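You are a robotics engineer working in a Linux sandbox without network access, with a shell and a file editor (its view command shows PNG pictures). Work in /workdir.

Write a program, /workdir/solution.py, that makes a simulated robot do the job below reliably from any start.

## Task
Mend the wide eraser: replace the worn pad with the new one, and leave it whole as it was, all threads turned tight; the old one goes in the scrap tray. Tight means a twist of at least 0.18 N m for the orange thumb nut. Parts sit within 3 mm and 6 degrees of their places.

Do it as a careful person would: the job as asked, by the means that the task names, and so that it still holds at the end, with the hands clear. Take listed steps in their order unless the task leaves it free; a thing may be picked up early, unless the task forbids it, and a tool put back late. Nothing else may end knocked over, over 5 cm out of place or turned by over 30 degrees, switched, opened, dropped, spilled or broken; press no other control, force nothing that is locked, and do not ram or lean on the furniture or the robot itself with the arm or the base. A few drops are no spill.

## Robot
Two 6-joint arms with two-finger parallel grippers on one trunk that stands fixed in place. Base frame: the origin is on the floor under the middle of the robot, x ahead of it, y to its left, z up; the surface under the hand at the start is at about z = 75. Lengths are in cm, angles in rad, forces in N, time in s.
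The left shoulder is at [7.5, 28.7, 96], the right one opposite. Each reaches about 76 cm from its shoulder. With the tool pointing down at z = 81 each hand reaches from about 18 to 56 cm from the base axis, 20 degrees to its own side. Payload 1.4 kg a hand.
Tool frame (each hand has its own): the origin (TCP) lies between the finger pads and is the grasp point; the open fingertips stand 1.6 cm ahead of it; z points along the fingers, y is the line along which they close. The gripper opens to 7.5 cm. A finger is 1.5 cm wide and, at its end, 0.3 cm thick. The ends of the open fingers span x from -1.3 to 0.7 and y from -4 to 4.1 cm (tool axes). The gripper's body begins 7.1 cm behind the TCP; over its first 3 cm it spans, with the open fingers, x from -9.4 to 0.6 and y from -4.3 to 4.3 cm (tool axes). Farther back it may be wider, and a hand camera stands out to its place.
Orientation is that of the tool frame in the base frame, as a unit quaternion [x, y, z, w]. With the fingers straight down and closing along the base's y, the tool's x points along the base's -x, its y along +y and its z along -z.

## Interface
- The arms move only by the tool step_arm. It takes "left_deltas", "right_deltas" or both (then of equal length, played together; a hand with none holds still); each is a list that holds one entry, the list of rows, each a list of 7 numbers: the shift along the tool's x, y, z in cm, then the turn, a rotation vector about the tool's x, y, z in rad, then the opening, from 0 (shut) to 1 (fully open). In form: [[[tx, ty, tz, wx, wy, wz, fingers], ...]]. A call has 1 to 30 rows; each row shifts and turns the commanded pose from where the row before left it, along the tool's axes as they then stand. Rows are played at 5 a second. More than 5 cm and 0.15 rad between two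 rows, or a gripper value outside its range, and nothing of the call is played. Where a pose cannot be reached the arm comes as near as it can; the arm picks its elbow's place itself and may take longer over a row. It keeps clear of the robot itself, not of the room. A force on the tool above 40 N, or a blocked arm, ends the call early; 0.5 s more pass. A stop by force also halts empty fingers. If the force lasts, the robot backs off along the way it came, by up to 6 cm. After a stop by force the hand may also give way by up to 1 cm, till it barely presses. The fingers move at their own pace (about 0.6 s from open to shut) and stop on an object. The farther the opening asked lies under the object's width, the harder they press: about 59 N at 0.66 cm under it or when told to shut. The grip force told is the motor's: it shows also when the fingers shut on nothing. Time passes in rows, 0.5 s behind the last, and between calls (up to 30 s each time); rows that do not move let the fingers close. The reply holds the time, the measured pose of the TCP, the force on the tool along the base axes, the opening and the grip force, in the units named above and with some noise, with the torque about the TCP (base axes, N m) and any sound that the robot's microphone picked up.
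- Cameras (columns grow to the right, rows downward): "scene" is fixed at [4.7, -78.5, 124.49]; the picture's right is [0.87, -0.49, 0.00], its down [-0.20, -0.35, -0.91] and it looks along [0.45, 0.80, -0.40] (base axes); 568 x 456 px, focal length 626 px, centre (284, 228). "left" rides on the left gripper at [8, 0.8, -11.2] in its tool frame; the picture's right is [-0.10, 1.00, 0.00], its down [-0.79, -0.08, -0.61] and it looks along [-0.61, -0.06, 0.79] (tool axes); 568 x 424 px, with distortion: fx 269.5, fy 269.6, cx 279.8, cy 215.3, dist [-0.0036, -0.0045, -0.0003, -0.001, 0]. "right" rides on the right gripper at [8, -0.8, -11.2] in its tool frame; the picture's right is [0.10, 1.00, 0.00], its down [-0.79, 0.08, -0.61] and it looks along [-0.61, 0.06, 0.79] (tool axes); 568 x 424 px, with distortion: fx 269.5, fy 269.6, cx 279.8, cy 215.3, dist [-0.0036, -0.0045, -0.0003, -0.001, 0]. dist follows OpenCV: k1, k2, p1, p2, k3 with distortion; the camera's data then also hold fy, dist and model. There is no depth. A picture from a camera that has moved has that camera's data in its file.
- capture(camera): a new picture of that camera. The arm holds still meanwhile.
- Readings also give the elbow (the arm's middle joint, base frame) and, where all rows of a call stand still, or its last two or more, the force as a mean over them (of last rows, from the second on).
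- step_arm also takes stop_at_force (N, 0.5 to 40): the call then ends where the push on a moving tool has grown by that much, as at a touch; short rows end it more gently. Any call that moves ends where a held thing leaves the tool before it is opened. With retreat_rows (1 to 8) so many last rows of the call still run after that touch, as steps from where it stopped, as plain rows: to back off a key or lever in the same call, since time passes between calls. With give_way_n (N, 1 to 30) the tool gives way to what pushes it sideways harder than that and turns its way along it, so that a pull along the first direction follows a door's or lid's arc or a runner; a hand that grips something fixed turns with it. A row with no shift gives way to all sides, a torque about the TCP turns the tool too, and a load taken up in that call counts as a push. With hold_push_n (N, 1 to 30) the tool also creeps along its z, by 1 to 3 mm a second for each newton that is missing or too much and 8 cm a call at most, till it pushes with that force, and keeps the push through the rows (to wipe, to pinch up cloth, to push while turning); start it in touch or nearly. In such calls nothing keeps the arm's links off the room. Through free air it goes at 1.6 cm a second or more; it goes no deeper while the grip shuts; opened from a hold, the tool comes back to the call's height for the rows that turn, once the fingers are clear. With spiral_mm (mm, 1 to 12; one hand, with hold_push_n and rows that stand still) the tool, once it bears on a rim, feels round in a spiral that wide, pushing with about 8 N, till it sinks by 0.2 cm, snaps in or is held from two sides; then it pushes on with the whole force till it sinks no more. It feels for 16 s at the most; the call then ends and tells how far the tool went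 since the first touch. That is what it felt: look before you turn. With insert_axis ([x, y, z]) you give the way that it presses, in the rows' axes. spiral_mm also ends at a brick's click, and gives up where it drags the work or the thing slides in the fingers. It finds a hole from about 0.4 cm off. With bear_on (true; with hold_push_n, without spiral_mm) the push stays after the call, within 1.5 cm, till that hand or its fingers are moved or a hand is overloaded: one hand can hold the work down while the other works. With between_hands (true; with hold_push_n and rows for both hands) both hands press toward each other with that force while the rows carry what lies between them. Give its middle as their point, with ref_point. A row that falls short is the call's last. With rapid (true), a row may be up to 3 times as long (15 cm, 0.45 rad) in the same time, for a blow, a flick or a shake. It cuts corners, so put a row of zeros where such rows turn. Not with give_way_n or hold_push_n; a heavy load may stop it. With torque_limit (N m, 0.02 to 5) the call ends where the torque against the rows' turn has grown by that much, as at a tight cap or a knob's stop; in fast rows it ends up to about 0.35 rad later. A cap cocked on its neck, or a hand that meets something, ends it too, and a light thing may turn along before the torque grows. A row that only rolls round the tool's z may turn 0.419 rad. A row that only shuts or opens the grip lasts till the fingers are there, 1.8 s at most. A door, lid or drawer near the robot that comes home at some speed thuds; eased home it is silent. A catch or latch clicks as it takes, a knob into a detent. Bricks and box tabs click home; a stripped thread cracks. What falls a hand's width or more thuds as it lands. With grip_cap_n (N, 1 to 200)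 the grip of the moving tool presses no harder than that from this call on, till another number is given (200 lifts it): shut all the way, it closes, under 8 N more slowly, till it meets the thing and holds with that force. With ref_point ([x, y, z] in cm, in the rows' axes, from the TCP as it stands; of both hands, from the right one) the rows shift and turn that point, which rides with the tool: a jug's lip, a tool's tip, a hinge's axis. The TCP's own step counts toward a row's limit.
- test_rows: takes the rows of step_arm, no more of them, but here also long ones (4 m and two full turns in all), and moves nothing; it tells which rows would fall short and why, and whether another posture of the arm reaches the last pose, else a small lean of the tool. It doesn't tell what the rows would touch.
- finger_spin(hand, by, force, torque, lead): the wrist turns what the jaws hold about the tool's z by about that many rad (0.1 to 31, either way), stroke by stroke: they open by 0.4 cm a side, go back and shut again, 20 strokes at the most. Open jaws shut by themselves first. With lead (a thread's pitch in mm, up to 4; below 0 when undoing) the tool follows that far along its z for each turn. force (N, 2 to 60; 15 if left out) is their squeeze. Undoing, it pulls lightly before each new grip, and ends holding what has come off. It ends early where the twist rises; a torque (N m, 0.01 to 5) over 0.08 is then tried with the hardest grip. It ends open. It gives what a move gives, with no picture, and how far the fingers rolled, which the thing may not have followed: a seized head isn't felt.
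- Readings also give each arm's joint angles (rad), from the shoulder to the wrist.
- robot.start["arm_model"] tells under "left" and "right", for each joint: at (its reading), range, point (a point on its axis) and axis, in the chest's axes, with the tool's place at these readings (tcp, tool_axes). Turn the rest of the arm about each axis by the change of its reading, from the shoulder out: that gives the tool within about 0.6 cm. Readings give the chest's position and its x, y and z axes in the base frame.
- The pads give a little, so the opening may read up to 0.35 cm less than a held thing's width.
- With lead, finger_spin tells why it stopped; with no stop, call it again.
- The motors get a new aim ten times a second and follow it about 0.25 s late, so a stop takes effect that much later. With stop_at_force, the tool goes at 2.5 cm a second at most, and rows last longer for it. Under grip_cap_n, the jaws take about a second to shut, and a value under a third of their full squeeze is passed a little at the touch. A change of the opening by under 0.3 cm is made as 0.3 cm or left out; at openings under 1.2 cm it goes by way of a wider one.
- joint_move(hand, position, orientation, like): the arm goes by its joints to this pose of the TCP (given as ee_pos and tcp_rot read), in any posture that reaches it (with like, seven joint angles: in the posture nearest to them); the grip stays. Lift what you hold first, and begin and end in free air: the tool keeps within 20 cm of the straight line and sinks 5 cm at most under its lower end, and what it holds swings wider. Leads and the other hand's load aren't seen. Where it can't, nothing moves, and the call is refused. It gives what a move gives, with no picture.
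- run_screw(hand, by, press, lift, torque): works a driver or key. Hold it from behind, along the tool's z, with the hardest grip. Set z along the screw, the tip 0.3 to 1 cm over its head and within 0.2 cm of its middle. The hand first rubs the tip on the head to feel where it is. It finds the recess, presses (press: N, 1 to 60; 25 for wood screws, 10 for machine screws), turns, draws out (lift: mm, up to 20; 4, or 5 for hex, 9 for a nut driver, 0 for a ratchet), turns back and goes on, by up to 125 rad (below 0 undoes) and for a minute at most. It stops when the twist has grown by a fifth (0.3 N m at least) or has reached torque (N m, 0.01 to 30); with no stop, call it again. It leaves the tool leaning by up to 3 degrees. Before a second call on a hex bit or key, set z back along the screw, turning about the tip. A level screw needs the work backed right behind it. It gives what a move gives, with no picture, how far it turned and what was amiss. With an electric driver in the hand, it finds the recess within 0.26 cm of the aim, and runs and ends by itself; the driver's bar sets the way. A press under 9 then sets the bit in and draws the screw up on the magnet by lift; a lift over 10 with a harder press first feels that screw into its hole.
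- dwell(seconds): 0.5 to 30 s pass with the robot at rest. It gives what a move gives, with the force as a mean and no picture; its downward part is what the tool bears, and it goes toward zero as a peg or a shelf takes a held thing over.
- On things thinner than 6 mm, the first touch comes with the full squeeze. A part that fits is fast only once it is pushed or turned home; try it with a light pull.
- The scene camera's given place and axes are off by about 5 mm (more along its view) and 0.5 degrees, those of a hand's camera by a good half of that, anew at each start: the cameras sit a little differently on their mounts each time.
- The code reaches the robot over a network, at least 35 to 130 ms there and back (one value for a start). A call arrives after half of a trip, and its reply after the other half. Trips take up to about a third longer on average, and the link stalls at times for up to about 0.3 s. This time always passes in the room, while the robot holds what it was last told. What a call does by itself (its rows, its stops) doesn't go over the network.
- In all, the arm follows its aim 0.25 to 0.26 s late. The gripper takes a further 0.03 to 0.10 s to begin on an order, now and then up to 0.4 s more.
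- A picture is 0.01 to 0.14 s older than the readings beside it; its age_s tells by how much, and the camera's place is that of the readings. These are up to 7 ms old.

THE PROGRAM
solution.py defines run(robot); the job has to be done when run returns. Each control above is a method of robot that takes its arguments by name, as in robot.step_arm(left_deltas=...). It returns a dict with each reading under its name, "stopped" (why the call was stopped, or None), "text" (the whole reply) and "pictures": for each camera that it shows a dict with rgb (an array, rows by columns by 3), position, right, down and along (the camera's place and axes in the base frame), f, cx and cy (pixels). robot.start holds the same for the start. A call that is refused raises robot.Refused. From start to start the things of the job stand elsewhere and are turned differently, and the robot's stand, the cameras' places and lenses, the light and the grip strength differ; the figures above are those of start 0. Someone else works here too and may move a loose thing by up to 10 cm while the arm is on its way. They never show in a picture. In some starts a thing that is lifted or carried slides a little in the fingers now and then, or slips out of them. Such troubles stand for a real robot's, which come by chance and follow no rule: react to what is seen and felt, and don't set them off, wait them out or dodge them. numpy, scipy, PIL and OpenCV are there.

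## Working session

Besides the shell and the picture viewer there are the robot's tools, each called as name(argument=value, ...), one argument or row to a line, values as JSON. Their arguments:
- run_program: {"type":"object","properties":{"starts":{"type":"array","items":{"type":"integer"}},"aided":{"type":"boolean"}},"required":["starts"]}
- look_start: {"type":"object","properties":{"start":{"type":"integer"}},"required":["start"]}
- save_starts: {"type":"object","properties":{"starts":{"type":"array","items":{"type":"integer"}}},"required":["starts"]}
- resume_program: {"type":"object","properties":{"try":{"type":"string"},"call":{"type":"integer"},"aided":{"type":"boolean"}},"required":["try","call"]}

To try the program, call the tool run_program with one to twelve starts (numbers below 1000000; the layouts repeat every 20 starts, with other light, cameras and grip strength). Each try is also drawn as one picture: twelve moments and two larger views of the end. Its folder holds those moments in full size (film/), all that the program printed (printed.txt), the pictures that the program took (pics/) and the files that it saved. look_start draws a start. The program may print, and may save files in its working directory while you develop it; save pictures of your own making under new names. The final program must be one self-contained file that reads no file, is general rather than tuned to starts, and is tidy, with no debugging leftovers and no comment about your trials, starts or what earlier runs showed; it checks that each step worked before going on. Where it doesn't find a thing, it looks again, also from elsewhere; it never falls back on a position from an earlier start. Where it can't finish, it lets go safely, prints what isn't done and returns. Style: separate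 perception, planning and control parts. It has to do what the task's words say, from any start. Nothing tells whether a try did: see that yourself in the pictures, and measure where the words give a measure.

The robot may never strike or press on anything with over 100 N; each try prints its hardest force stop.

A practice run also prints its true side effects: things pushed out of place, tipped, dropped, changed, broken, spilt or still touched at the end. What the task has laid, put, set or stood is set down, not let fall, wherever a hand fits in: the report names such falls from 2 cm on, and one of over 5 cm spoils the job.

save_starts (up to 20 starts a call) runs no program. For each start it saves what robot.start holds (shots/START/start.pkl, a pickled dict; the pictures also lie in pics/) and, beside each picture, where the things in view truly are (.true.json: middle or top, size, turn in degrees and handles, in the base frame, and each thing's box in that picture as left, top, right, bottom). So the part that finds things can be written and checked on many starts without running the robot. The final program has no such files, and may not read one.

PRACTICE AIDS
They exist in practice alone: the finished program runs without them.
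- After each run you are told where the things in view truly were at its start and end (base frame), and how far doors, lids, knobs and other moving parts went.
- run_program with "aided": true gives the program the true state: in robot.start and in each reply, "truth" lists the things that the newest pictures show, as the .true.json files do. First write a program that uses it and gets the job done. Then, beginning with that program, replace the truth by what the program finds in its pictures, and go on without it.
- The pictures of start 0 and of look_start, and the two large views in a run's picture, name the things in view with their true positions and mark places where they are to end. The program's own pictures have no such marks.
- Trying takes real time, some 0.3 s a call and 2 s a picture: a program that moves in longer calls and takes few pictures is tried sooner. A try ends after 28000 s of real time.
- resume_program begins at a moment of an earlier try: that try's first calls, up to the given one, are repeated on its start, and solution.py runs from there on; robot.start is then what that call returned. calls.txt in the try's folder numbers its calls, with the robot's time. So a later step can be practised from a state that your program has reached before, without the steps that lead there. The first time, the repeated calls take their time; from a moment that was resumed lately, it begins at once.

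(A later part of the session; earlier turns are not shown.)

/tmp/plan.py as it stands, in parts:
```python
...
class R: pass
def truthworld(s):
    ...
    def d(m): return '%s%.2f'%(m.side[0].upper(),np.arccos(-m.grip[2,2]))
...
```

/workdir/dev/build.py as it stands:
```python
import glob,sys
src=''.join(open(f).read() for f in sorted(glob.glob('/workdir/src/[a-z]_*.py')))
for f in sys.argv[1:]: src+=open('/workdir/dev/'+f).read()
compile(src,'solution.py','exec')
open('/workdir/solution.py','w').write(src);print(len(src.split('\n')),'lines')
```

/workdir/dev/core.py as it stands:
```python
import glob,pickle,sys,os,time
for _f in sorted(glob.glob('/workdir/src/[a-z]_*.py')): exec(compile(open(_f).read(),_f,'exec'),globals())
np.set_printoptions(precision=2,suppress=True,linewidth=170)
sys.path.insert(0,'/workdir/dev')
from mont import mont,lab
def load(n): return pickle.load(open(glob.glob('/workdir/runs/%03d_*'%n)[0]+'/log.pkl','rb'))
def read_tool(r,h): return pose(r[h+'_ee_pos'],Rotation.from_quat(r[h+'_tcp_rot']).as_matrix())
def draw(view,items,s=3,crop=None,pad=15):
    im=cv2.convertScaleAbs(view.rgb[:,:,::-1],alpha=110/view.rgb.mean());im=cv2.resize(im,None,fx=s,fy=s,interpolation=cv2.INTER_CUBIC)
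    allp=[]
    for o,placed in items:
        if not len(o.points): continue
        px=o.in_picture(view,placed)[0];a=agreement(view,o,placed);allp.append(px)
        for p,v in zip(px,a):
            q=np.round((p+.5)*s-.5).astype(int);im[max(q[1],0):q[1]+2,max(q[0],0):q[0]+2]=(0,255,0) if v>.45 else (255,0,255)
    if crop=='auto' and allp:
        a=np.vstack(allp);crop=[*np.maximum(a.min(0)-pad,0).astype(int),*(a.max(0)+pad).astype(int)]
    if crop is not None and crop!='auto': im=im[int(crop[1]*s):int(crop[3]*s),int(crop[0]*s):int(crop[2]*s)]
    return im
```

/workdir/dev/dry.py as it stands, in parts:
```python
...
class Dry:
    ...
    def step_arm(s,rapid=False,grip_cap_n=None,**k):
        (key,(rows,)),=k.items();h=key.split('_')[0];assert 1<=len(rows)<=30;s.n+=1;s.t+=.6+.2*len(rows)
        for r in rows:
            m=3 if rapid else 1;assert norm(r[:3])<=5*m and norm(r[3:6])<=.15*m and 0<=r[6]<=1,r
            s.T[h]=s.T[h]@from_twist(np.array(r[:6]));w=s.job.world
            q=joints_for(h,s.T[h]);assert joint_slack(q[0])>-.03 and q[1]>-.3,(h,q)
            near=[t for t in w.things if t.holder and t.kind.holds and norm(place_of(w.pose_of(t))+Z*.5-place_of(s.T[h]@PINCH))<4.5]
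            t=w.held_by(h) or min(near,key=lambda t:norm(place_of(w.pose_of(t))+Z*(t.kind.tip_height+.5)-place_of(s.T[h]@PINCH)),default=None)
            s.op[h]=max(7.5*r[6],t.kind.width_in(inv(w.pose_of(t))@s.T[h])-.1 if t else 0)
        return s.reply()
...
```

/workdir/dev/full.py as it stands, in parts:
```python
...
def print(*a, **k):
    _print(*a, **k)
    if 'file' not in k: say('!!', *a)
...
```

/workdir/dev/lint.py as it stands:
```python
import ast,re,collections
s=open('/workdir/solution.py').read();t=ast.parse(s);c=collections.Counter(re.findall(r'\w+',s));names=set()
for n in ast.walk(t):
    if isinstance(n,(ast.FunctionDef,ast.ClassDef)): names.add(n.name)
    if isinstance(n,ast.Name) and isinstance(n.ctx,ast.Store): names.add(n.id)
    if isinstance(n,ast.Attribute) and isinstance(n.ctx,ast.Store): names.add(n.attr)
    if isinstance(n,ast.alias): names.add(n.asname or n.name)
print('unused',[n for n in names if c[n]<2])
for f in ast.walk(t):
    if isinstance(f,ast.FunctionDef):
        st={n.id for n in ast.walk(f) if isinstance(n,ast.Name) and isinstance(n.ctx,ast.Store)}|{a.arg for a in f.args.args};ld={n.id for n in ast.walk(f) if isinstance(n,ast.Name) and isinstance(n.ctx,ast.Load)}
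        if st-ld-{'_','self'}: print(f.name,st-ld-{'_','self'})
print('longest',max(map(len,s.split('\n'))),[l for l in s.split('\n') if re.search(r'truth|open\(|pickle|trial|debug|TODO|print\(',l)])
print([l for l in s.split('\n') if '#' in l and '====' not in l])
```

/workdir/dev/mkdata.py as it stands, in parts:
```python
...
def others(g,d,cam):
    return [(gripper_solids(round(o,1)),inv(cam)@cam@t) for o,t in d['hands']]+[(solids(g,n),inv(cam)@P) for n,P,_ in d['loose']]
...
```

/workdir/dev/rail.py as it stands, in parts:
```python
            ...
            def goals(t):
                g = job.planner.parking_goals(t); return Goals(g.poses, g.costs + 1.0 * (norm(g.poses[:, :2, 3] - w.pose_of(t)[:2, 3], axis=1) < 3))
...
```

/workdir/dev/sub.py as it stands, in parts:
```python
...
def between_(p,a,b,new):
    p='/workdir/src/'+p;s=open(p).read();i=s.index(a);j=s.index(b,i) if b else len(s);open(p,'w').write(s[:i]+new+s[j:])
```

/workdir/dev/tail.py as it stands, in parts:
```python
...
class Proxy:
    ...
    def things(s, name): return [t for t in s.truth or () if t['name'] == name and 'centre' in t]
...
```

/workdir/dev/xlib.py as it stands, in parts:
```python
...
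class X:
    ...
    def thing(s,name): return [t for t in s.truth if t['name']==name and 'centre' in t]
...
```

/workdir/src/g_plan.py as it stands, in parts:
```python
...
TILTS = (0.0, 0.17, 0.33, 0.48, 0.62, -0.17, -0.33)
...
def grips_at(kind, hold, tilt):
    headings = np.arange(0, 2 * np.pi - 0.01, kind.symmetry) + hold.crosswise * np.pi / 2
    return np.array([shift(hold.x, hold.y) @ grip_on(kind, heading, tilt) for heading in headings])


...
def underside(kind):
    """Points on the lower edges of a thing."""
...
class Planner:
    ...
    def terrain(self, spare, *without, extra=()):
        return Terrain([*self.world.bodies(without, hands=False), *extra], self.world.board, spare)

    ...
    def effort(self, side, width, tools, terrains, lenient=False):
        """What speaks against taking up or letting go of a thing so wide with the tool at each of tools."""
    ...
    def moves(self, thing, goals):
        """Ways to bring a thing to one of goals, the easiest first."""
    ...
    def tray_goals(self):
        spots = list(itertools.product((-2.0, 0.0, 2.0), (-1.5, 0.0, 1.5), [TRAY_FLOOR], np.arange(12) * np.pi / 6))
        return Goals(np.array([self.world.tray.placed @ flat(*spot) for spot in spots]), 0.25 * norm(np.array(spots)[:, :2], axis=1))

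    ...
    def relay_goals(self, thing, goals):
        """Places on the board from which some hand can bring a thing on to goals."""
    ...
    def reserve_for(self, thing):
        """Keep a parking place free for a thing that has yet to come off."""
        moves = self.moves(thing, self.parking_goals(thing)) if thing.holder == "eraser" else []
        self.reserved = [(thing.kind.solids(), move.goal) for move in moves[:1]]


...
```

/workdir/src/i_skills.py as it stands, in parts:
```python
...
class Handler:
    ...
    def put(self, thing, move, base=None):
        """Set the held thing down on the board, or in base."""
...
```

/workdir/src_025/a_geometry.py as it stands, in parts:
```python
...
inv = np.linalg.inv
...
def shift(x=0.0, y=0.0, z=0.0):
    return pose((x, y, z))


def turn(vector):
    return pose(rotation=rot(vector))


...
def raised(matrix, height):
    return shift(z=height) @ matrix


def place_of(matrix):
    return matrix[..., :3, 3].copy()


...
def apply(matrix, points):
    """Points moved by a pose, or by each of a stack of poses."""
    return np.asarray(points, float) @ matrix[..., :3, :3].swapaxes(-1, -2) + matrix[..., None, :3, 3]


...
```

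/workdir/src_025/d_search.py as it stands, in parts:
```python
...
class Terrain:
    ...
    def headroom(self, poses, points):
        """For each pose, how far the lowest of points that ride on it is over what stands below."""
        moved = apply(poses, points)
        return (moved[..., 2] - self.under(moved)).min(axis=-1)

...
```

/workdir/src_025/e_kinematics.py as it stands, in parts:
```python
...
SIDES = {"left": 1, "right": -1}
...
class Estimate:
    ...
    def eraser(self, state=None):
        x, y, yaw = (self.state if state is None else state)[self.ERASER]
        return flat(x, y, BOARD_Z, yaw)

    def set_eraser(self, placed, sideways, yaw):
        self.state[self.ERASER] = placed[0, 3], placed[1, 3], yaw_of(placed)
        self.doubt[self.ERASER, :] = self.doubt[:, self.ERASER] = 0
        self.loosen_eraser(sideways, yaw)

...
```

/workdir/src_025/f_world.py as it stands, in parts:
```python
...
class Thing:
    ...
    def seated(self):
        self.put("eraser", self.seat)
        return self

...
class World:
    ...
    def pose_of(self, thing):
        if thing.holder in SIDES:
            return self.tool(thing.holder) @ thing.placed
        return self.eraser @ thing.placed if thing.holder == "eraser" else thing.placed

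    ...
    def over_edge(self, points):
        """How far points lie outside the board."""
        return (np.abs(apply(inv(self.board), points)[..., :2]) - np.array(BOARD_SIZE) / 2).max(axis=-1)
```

```bash
cd /workdir/runs/027_start103; grep -E "^==|pick|put |!!|held|LOSE|find|inserted" log.txt | cut -c1-200 | head -90
```

```text
 find eraser
 find frame
== #6 t498 put on the frame
 pick frame left tilt 0.00 hd -1.63 goal [31.11  9.66 75.9 ]
     held left est [35.09  9.61] rel [-3.62 -6.75 -0.05] yaw -0.4 tilt 0.3 true [34.9, 9.4] yaw -108.0 tilt 0 z 0.0 rel [-3.59 -6.74]
     held left est [34.65  9.74] rel [-3.61 -7.2   1.26] yaw -0.3 tilt 0.8 true [34.4, 9.6] yaw -108.0 tilt 1 z 1.2 rel [-3.63 -7.28]
 picked o 0.61 left est [34.65  9.74] rel [-3.61 -7.2   1.26] yaw -0.3 tilt 0.8 true [34.4, 9.6] yaw -108.0 tilt 1 z 1.2 rel [-3.63 -7.28]
     held left est [31.12  9.54] rel [ -2.3  -10.49   1.36] yaw 14.7 tilt 0.4 true [30.9, 9.4] yaw -93.0 tilt 0 z 1.4 rel [ -2.36 -10.54]
 put board est [31.31  9.53] rel [ -2.34 -10.33   0.  ] yaw 14.9 tilt 0.0 true [31.1, 9.3] yaw -93.0 tilt 0 z 0.0 rel [ -2.32 -10.32]
 pick frame left tilt 0.00 hd -1.89 goal [40.39  4.09 78.5 ]
     held left est [31.35  9.44] rel [ -2.24 -10.24  -0.06] yaw 15.0 tilt 0.2 true [31.1, 9.4] yaw -93.0 tilt 0 z 0.0 rel [ -2.42 -10.35]
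     held left est [31.21  9.55] rel [ -2.23 -10.38   1.2 ] yaw 15.0 tilt 0.4 true [31.0, 9.4] yaw -93.0 tilt 0 z 1.2 rel [ -2.39 -10.45]
 picked o 5.24 left est [31.21  9.55] rel [ -2.23 -10.38   1.2 ] yaw 15.0 tilt 0.4 true [31.0, 9.4] yaw -93.0 tilt 0 z 1.2 rel [ -2.39 -10.45]
     held left est [40.18  4.18] rel [ 0.08 -0.22  7.29] yaw -0.3 tilt 0.5 true [40.0, 3.9] yaw -108.0 tilt 0 z 7.3 rel [ 0.06 -0.19]
     held left est [40.42  4.22] rel [-0.02  0.01  6.35] yaw 0.1 tilt 0.3 true [40.2, 4.0] yaw -108.0 tilt 0 z 6.4 rel [-0.1  -0.03]
     held left est [40.47  4.17] rel [0.03 0.04 2.54] yaw -0.1 tilt 0.2 true [40.3, 4.0] yaw -108.0 tilt 0 z 2.6 rel [-0.03  0.1 ]
 inserted
== #45 t552 take off the frame
 pick frame left tilt 0.00 hd -1.88 goal [32.43  8.22 75.9 ]
     held left est [40.38  4.14] rel [ 0.06 -0.02  2.49] yaw 0.0 tilt 0.6 true [40.2, 4.0] yaw -108.0 tilt 0 z 2.6 rel [0. 0.]
     held left est [40.14  4.33] rel [ 0.03 -0.12  6.  ] yaw 0.2 tilt 1.2 true [39.9, 4.1] yaw -108.0 tilt 1 z 6.0 rel [-0.03 -0.22]
 picked o 5.24 left est [40.14  4.33] rel [ 0.03 -0.12  6.  ] yaw 0.2 tilt 1.2 true [39.9, 4.1] yaw -108.0 tilt 1 z 6.0 rel [-0.03 -0.22]
     held left est [32.46  8.15] rel [-1.26 -8.62  1.64] yaw 0.2 tilt 0.4 true [32.2, 7.9] yaw -108.0 tilt 0 z 1.6 rel [-1.27 -8.72]
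 put board est [32.5   8.08] rel [-1.22 -8.57  0.  ] yaw 0.2 tilt 0.0 true [32.3, 7.9] yaw -108.0 tilt 0 z 0.0 rel [-1.3  -8.62]
== #63 t580 relay
 pick frame left tilt 0.00 hd -0.31 goal [30.5  12.08 75.9 ]
     held left est [32.48  8.14] rel [-1.32 -8.63  0.03] yaw 0.2 tilt 0.4 true [32.3, 7.9] yaw -108.0 tilt 0 z 0.0 rel [-1.3  -8.62]
     held left est [32.38  8.37] rel [-1.5  -8.83  1.45] yaw 0.2 tilt 0.8 true [32.2, 8.1] yaw -107.0 tilt 0 z 1.3 rel [-1.46 -8.78]
 picked o 1.28 left est [32.38  8.37] rel [-1.5  -8.83  1.45] yaw 0.2 tilt 0.8 true [32.2, 8.1] yaw -107.0 tilt 0 z 1.3 rel [-1.46 -8.78]
     held left est [30.37 11.99] rel [ -4.32 -11.86   1.45] yaw -0.0 tilt 0.1 true [30.2, 11.7] yaw -108.0 tilt 1 z 1.3 rel [ -4.26 -11.79]
 put board est [30.6  11.88] rel [ -4.28 -11.56   0.  ] yaw -0.1 tilt 0.0 true [30.4, 11.6] yaw -108.0 tilt 0 z 0.0 rel [ -4.23 -11.57]
== #81 t604 relay
 pick frame left tilt 0.00 hd -1.89 goal [30.6   7.88 75.9 ]
     held left est [30.66 11.84] rel [ -4.22 -11.52   0.03] yaw 0.1 tilt 0.5 true [30.4, 11.6] yaw -108.0 tilt 0 z 0.0 rel [ -4.23 -11.57]
     held left est [30.5  11.99] rel [ -4.34 -11.69   1.35] yaw 0.0 tilt 0.3 true [30.3, 11.8] yaw -108.0 tilt 0 z 1.3 rel [ -4.39 -11.73]
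 picked o 0.61 left est [30.5  11.99] rel [ -4.34 -11.69   1.35] yaw 0.0 tilt 0.3 true [30.3, 11.8] yaw -108.0 tilt 0 z 1.3 rel [ -4.39 -11.73]
     held left est [30.71  7.86] rel [ -0.45 -10.23   1.51] yaw 0.2 tilt 0.1 true [30.5, 7.6] yaw -108.0 tilt 1 z 1.4 rel [ -0.46 -10.24]
 put board est [30.68  7.77] rel [ -0.37 -10.23   0.  ] yaw -0.4 tilt 0.0 true [30.5, 7.5] yaw -108.0 tilt 0 z 0.0 rel [ -0.36 -10.21]
== #100 t629 relay
 pick frame left tilt 0.00 hd -0.32 goal [30.68 11.77 75.9 ]
     held left est [30.64  7.79] rel [ -0.44 -10.31   0.02] yaw -0.5 tilt 0.1 true [30.5, 7.6] yaw -108.0 tilt 0 z 0.0 rel [ -0.46 -10.24]
     held left est [30.39  8.06] rel [ -0.61 -10.62   1.28] yaw -0.5 tilt 0.8 true [30.2, 7.8] yaw -108.0 tilt 1 z 1.1 rel [ -0.55 -10.59]
 picked o 1.28 left est [30.39  8.06] rel [ -0.61 -10.62   1.28] yaw -0.5 tilt 0.8 true [30.2, 7.8] yaw -108.0 tilt 1 z 1.1 rel [ -0.55 -10.59]
     held left est [30.65 11.7 ] rel [ -4.16 -11.5    1.56] yaw -0.5 tilt 0.1 true [30.5, 11.4] yaw -108.0 tilt 1 z 1.5 rel [ -4.07 -11.42]
 put board est [30.89 11.62] rel [ -4.13 -11.21   0.  ] yaw -0.5 tilt 0.0 true [30.7, 11.4] yaw -108.0 tilt 0 z 0.0 rel [ -4.13 -11.23]
== #119 t653 put on the frame
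 pick frame left tilt 0.00 hd -1.88 goal [40.3   4.25 78.5 ]
     held left est [30.93 11.6 ] rel [ -4.02 -11.16  -0.01] yaw -0.3 tilt 0.2 true [30.7, 11.4] yaw -108.0 tilt 0 z 0.0 rel [ -4.13 -11.23]
     held left est [30.65 11.78] rel [ -4.12 -11.46   1.38] yaw -0.2 tilt 0.7 true [30.4, 11.6] yaw -108.0 tilt 1 z 1.3 rel [ -4.23 -11.57]
 picked o 5.24 left est [30.65 11.78] rel [ -4.12 -11.46   1.38] yaw -0.2 tilt 0.7 true [30.4, 11.6] yaw -108.0 tilt 1 z 1.3 rel [ -4.23 -11.57]
     held left est [40.2   4.14] rel [ 0.18 -0.04  7.26] yaw -0.4 tilt 0.5 true [40.0, 3.9] yaw -108.0 tilt 0 z 7.2 rel [ 0.13 -0.06]
     held left est [40.28  4.26] rel [0.04 0.01 6.46] yaw 0.1 tilt 0.2 true [40.1, 4.0] yaw -108.0 tilt 0 z 6.4 rel [0. 0.]
     held left est [40.28  4.2 ] rel [ 0.05 -0.01  2.54] yaw -0.0 tilt 0.4 true [40.1, 4.0] yaw -108.0 tilt 0 z 2.6 rel [0. 0.]
 inserted
== #143 t688 narrow
 pick washer left tilt 0.00 hd 0.73 goal [43.4  13.75 79.3 ]
     held left est [39.93 23.56] rel [-18.3   -6.28  -0.05] yaw -60.0 tilt 0.2 true [39.7, 23.3] yaw -168.0 tilt 0 z 0.0 rel [-18.23  -6.34]
     held left est [39.93 23.6 ] rel [-18.32  -6.22   1.49] yaw -60.2 tilt 0.4 true [39.7, 23.3] yaw -168.0 tilt 0 z 1.5 rel [-18.23  -6.34]
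 picked o 2.06 left est [39.93 23.6 ] rel [-18.32  -6.22   1.49] yaw -60.2 tilt 0.4 true [39.7, 23.3] yaw -168.0 tilt 0 z 1.5 rel [-18.23  -6.34]
     held left est [43.37 14.01] rel [-10.26  -0.09   7.46] yaw -14.8 tilt 0.2 true [43.1, 13.8] yaw -123.0 tilt 0 z 7.5 rel [-10.25  -0.18]
     held left est [43.18 13.69] rel [-9.91 -0.16  6.37] yaw -15.4 tilt 0.3 true [43.0, 13.4] yaw -124.0 tilt 0 z 6.4 rel [-9.84 -0.15]
     held left est [43.41 13.72] rel [-9.95  0.02  6.53] yaw -15.5 tilt 0.1 true [43.1, 13.4] yaw -124.0 tilt 0 z 6.6 rel [-9.87 -0.05]
     held left est [43.55 13.74] rel [-10.03   0.1    3.27] yaw -15.3 tilt 0.4 true [43.3, 13.5] yaw -124.0 tilt 0 z 3.4 rel [-10.02   0.11]
 inserted
== #169 t723 narrow
 pick washer right tilt 0.00 hd 1.25 goal [37.2  -5.25 79.3 ]
     held right est [27.46 -7.35] rel [15.02 -8.57 -0.02] yaw 30.5 tilt 0.1 true [27.3, -7.7] yaw -78.0 tilt 0 z 0.0 rel [15.08 -8.56]
     held right est [27.44 -7.51] rel [15.2  -8.51  1.53] yaw 30.5 tilt 0.3 true [27.3, -7.9] yaw -78.0 tilt 0 z 1.5 rel [15.27 -8.5 ]
 picked o 2.11 right est [27.44 -7.51] rel [15.2  -8.51  1.53] yaw 30.5 tilt 0.3 true [27.3, -7.9] yaw -78.0 tilt 0 z 1.5 rel [15.27 -8.5 ]
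     held right est [37.13 -5.18] rel [ 9.94 -0.04  7.17] yaw 0.1 tilt 0.1 true [37.0, -5.5] yaw -116.0 tilt 1 z 7.2 rel [ 9.99 -0.01]
     held right est [37.21 -5.25] rel [9.98 0.06 6.68] yaw 0.2 tilt 0.1 true [37.1, -5.6] yaw -116.0 tilt 1 z 6.8 rel [10.06  0.11]
     held right est [37.16 -5.25] rel [10.03  0.01  6.21] yaw 0.2 tilt 0.2 true [37.1, -5.6] yaw -116.0 tilt 0 z 6.3 rel [10.06  0.11]
     held right est [37.18 -5.18] rel [9.99 0.04 3.32] yaw 0.1 tilt 0.5 true [37.1, -5.6] yaw -116.0 tilt 1 z 3.4 rel [10.06  0.11]
 inserted
== #194 t769 narrow
   LOSE nut board est [45.1 -7.7] rel [9.82 8.41 0.  ] yaw 89.6 tilt 0.0 true [45.1, -7.7] yaw -19.0 tilt 0 z 0.0 rel [9.55 8.47]
!! While trying to narrow: no hand can bring the nut to its place.
 find nut
 pick nut left tilt 0.00 hd 0.46 goal [43.49 13.78 80.1 ]
     held left est [46.   19.26] rel [-16.06   0.62  -0.06] yaw 89.6 tilt 0.4 true [45.8, 19.0] yaw -10.0 tilt 1 z 0.0 rel [-16.06   0.88]
     held left est [45.99 19.26] rel [-16.07   0.65   1.57] yaw 89.4 tilt 0.4 true [45.8, 19.0] yaw -10.0 tilt 1 z 1.6 rel [-16.06   0.88]
 picked o 2.48 left est [45.99 19.26] rel [-16.07   0.65   1.57] yaw 89.4 tilt 0.4 true [45.8, 19.0] yaw -10.0 tilt 1 z 1.6 rel [-16.06   0.88]
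     held left est [43.49 13.81] rel [-10.13   0.01   7.11] yaw 90.2 tilt 0.2 true [43.3, 13.6] yaw -10.0 tilt 0 z 7.2 rel [-10.15   0.17]
     held left est [43.43 13.71] rel [-10.    -0.01   6.49] yaw 89.9 tilt 0.2 true [43.2, 13.5] yaw -10.0 tilt 0 z 6.5 rel [-10.02   0.11]
     held left est [43.44 13.8 ] rel [-10.01  -0.05   4.71] yaw 89.9 tilt 0.4 true [43.2, 13.5] yaw -10.0 tilt 0 z 4.8 rel [-10.02   0.11]
 inserted
```

```bash
cd /workdir/dev; cat > fuzz2.py <<'E'
from plan import *
import copy as cp
# many shoves of each loose thing, at the moment when it is needed; draws the dead ends
seed=int(sys.argv[1]);gap=float(sys.argv[2]);N=int(sys.argv[3]);ims=[];tot={};cases=[]
def shove(w,pl,t,rng,home,terr):
    for _ in range(200):
        a=rng.uniform(0,6.28);r=rng.uniform(2.5,10);P=shift(r*np.cos(a),r*np.sin(a))@home@turn(Z*rng.uniform(-.5,.5))
        if terr.headroom(P,underside(t.kind))>-.1 and w.over_edge(apply(P,underside(t.kind))).max()<0 and apply(P,underside(t.kind))[:,0].min()>17: t.placed=P;return
for s in range(seed%2,20,2):
    rng=np.random.default_rng(100*seed+s);w=truthworld(s);pl=Planner(w)
    w.estimate.set_eraser(shift(*rng.normal(0,.8,2))@w.eraser@turn(Z*rng.normal(0,.07)),.1,.01)
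    def bring(t,gf):
        for _ in range(3):
            g=gf(t);ms=pl.moves(t,g)
            if ms: return ms[0]
            ms=pl.moves(t,pl.relay_goals(t,g))
            if not ms: break
            t.put('board',ms[0].goal)
    def park(t):
        pl.reserve_for(w.frame);m=bring(t,pl.parking_goals)
        if m: t.put('board',m.goal)
    for n in w.nuts: n.placed=raised(n.placed,.6);park(n)
    for wa in w.washers[::-1]: park(wa)
    park(w.frame);m=bring(w.worn_pad,lambda _:pl.tray_goals());w.worn_pad.put('board',m.goal)
    for t,tag in((w.new_pad,'p'),(w.frame,'f'),(w.washers[0],'w'),(w.washers[1],'w'),(w.nuts[1],'n'),(w.nuts[0],'n')):
        home=t.placed;terr=pl.terrain(gap,t)
        for k in range(N):
            shove(w,pl,t,rng,home,terr);P=t.placed;ok=bring(t,pl.seat_goals);c=tot.setdefault(tag,[0,0]);c[1]+=1
            if not ok:
                c[0]+=1;t.placed=P;print(s,tag,place_of(P)[:2],flush=True)
                cases.append((s,w.things.index(t),w.estimate.state.copy(),w.eraser,[(u.holder,u.placed) for u in w.things]))
        t.seated()
print(tot);pickle.dump(cases,open('/tmp/cases%d.pkl'%seed,'wb'))
E
timeout 570 ./py fuzz2.py 0 0.75 8 > /tmp/f0 & timeout 570 ./py fuzz2.py 1 0.75 8; wait; cat /tmp/f0
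```

```text
{'p': [0, 80], 'f': [0, 80], 'w': [0, 160], 'n': [0, 160]}
14 n [ 23.92 -16.99]
{'p': [0, 80], 'f': [0, 80], 'w': [0, 160], 'n': [1, 160]}
```

```bash
cd /workdir/dev; ./py - <<'E'
from sub import *
between_('g_plan.py','    def takes(self','            costs = cost + goals.costs','''    def takes(self, thing, terrains, lenient):
        """The best grips on a thing for each hand and tilt, as (cost, hand, grip); cramped ones if there are no others."""
        start, takes = self.world.pose_of(thing), []
        for side, tilt in itertools.product(SIDES, TILTS):
            options = []
            for hold in thing.kind.holds:
                grips = grips_at(thing.kind, hold, tilt)
                costs = self.effort(side, hold.width, start @ grips, terrains, lenient) + hold.cost + 2 * abs(tilt) + 0.3 * (tilt < 0)
                options += [(cost, side, grip) for cost, grip in zip(costs, grips) if np.isfinite(cost)]
            takes += sorted(options, key=lambda option: option[0])[:3]
        return takes if takes or lenient else self.takes(thing, terrains, True)

    def moves(self, thing, goals):
        """Ways to bring a thing to one of goals, the easiest first."""
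        start, terrains, held, options = self.world.pose_of(thing), self.terrains(thing), thing.holder in SIDES, []
        for cost, side, grip in [(0.0, thing.holder, inv(thing.placed))] if held else self.takes(thing, terrains, thing.perched):
''')
E
./py dry.py 0 9 > /tmp/d1 2>&1 & ./py fuzz.py 4 0.3; wait; cat /tmp/d1; ./py build.py; ./py lint.py; ./py build.py tail.py full.py; df -h /workdir | tail -1; du -sh ../runs
```

```text
4 12 w NONE at [ 51.99 -11.82] rel [14.71  5.46]
4 13 w NONE at [39.37 -8.88] rel [18.18  1.08]
seed 4 114s
While trying to take off the frame: the frame slipped out of the fingers.
While trying to take off the frame: the fingers did not get the frame.
While trying to take off the frame: the fingers did not get the frame.
While trying to take off the frame: the fingers did not get the frame.
While trying to take off the frame: the fingers did not get the frame.
While trying to take off the frame: the fingers did not get the frame.
While trying to take off the frame: the fingers did not get the frame.
Not done: take off the frame; put the worn pad in the scrap tray; seat the new pad; check the outer pads; put on the frame; put on the first washer; put on the second washer; put on the second nut; tighten the second nut; put on the first nut; tighten the first nut; check the mended eraser
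0 t 443 calls 198 pics 85 cpu 14
While trying to take off the frame: the frame slipped out of the fingers.
While trying to take off the frame: the fingers did not get the frame.
While trying to take off the frame: the fingers did not get the frame.
While trying to take off the frame: the fingers did not get the frame.
While trying to take off the frame: the fingers did not get the frame.
While trying to take off the frame: the fingers did not get the frame.
While trying to take off the frame: the fingers did not get the frame.
Not done: take off the frame; put the worn pad in the scrap tray; seat the new pad; check the outer pads; put on the frame; put on the first washer; put on the second washer; put on the second nut; tighten the second nut; put on the first nut; tighten the first nut; check the mended eraser
9 t 444 calls 207 pics 92 cpu 10
2289 lines
unused []
outline {'eye'}
longest 142 ['def footprint(kind, yaw):', '    shapes = [footprint(kind, yaw) for yaw in yaws]', '        print("Not done: " + "; ".join(step[0] for step in steps) if steps else "The eraser is mended.")', '                print(f"While trying to {name}: {setback}.")']
['# Geometry: poses are 4 x 4 matrices, lengths are in cm and angles in rad', '# Perception: solids, their outlines and what they hide', '# Perception: the things of the job, each with its origin in the middle of its underside', '# Perception: pictures and their colours', "# Perception: fitting a shape's outline to a picture", '# Perception: searching a picture for a thing', '# Perception: where the hands truly are', '# Perception: what is known of the room', '# Planning: room for the hands', '# Planning: which hand does what, and along which way', '# Control: one arm', '# Control: looking for things, taking them up and putting them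 down', '# Control: turning the nuts', '# The job']
2398 lines
/dev/vda        252G  9.5G   72G  12% /
8.1G	../runs
```

```bash
cd /workdir/dev; sed -i 's/t.kind.width_in(inv(w.pose_of(t))@s.T\[h\])/t.kind.width_in(inv(t.placed) if t.holder==h else inv(w.pose_of(t))@s.T[h])/' dry.py; ./py dry.py 0 9 > /tmp/d1 2>&1 & ./py dry.py 16 3; wait; cat /tmp/d1; ./py build.py tail.py full.py
```

```text
The eraser is mended.
16 t 776 calls 395 pics 165 cpu 10
The eraser is mended.
3 t 754 calls 360 pics 147 cpu 11
The eraser is mended.
0 t 790 calls 371 pics 149 cpu 14
The eraser is mended.
9 t 813 calls 405 pics 170 cpu 10
2398 lines
```

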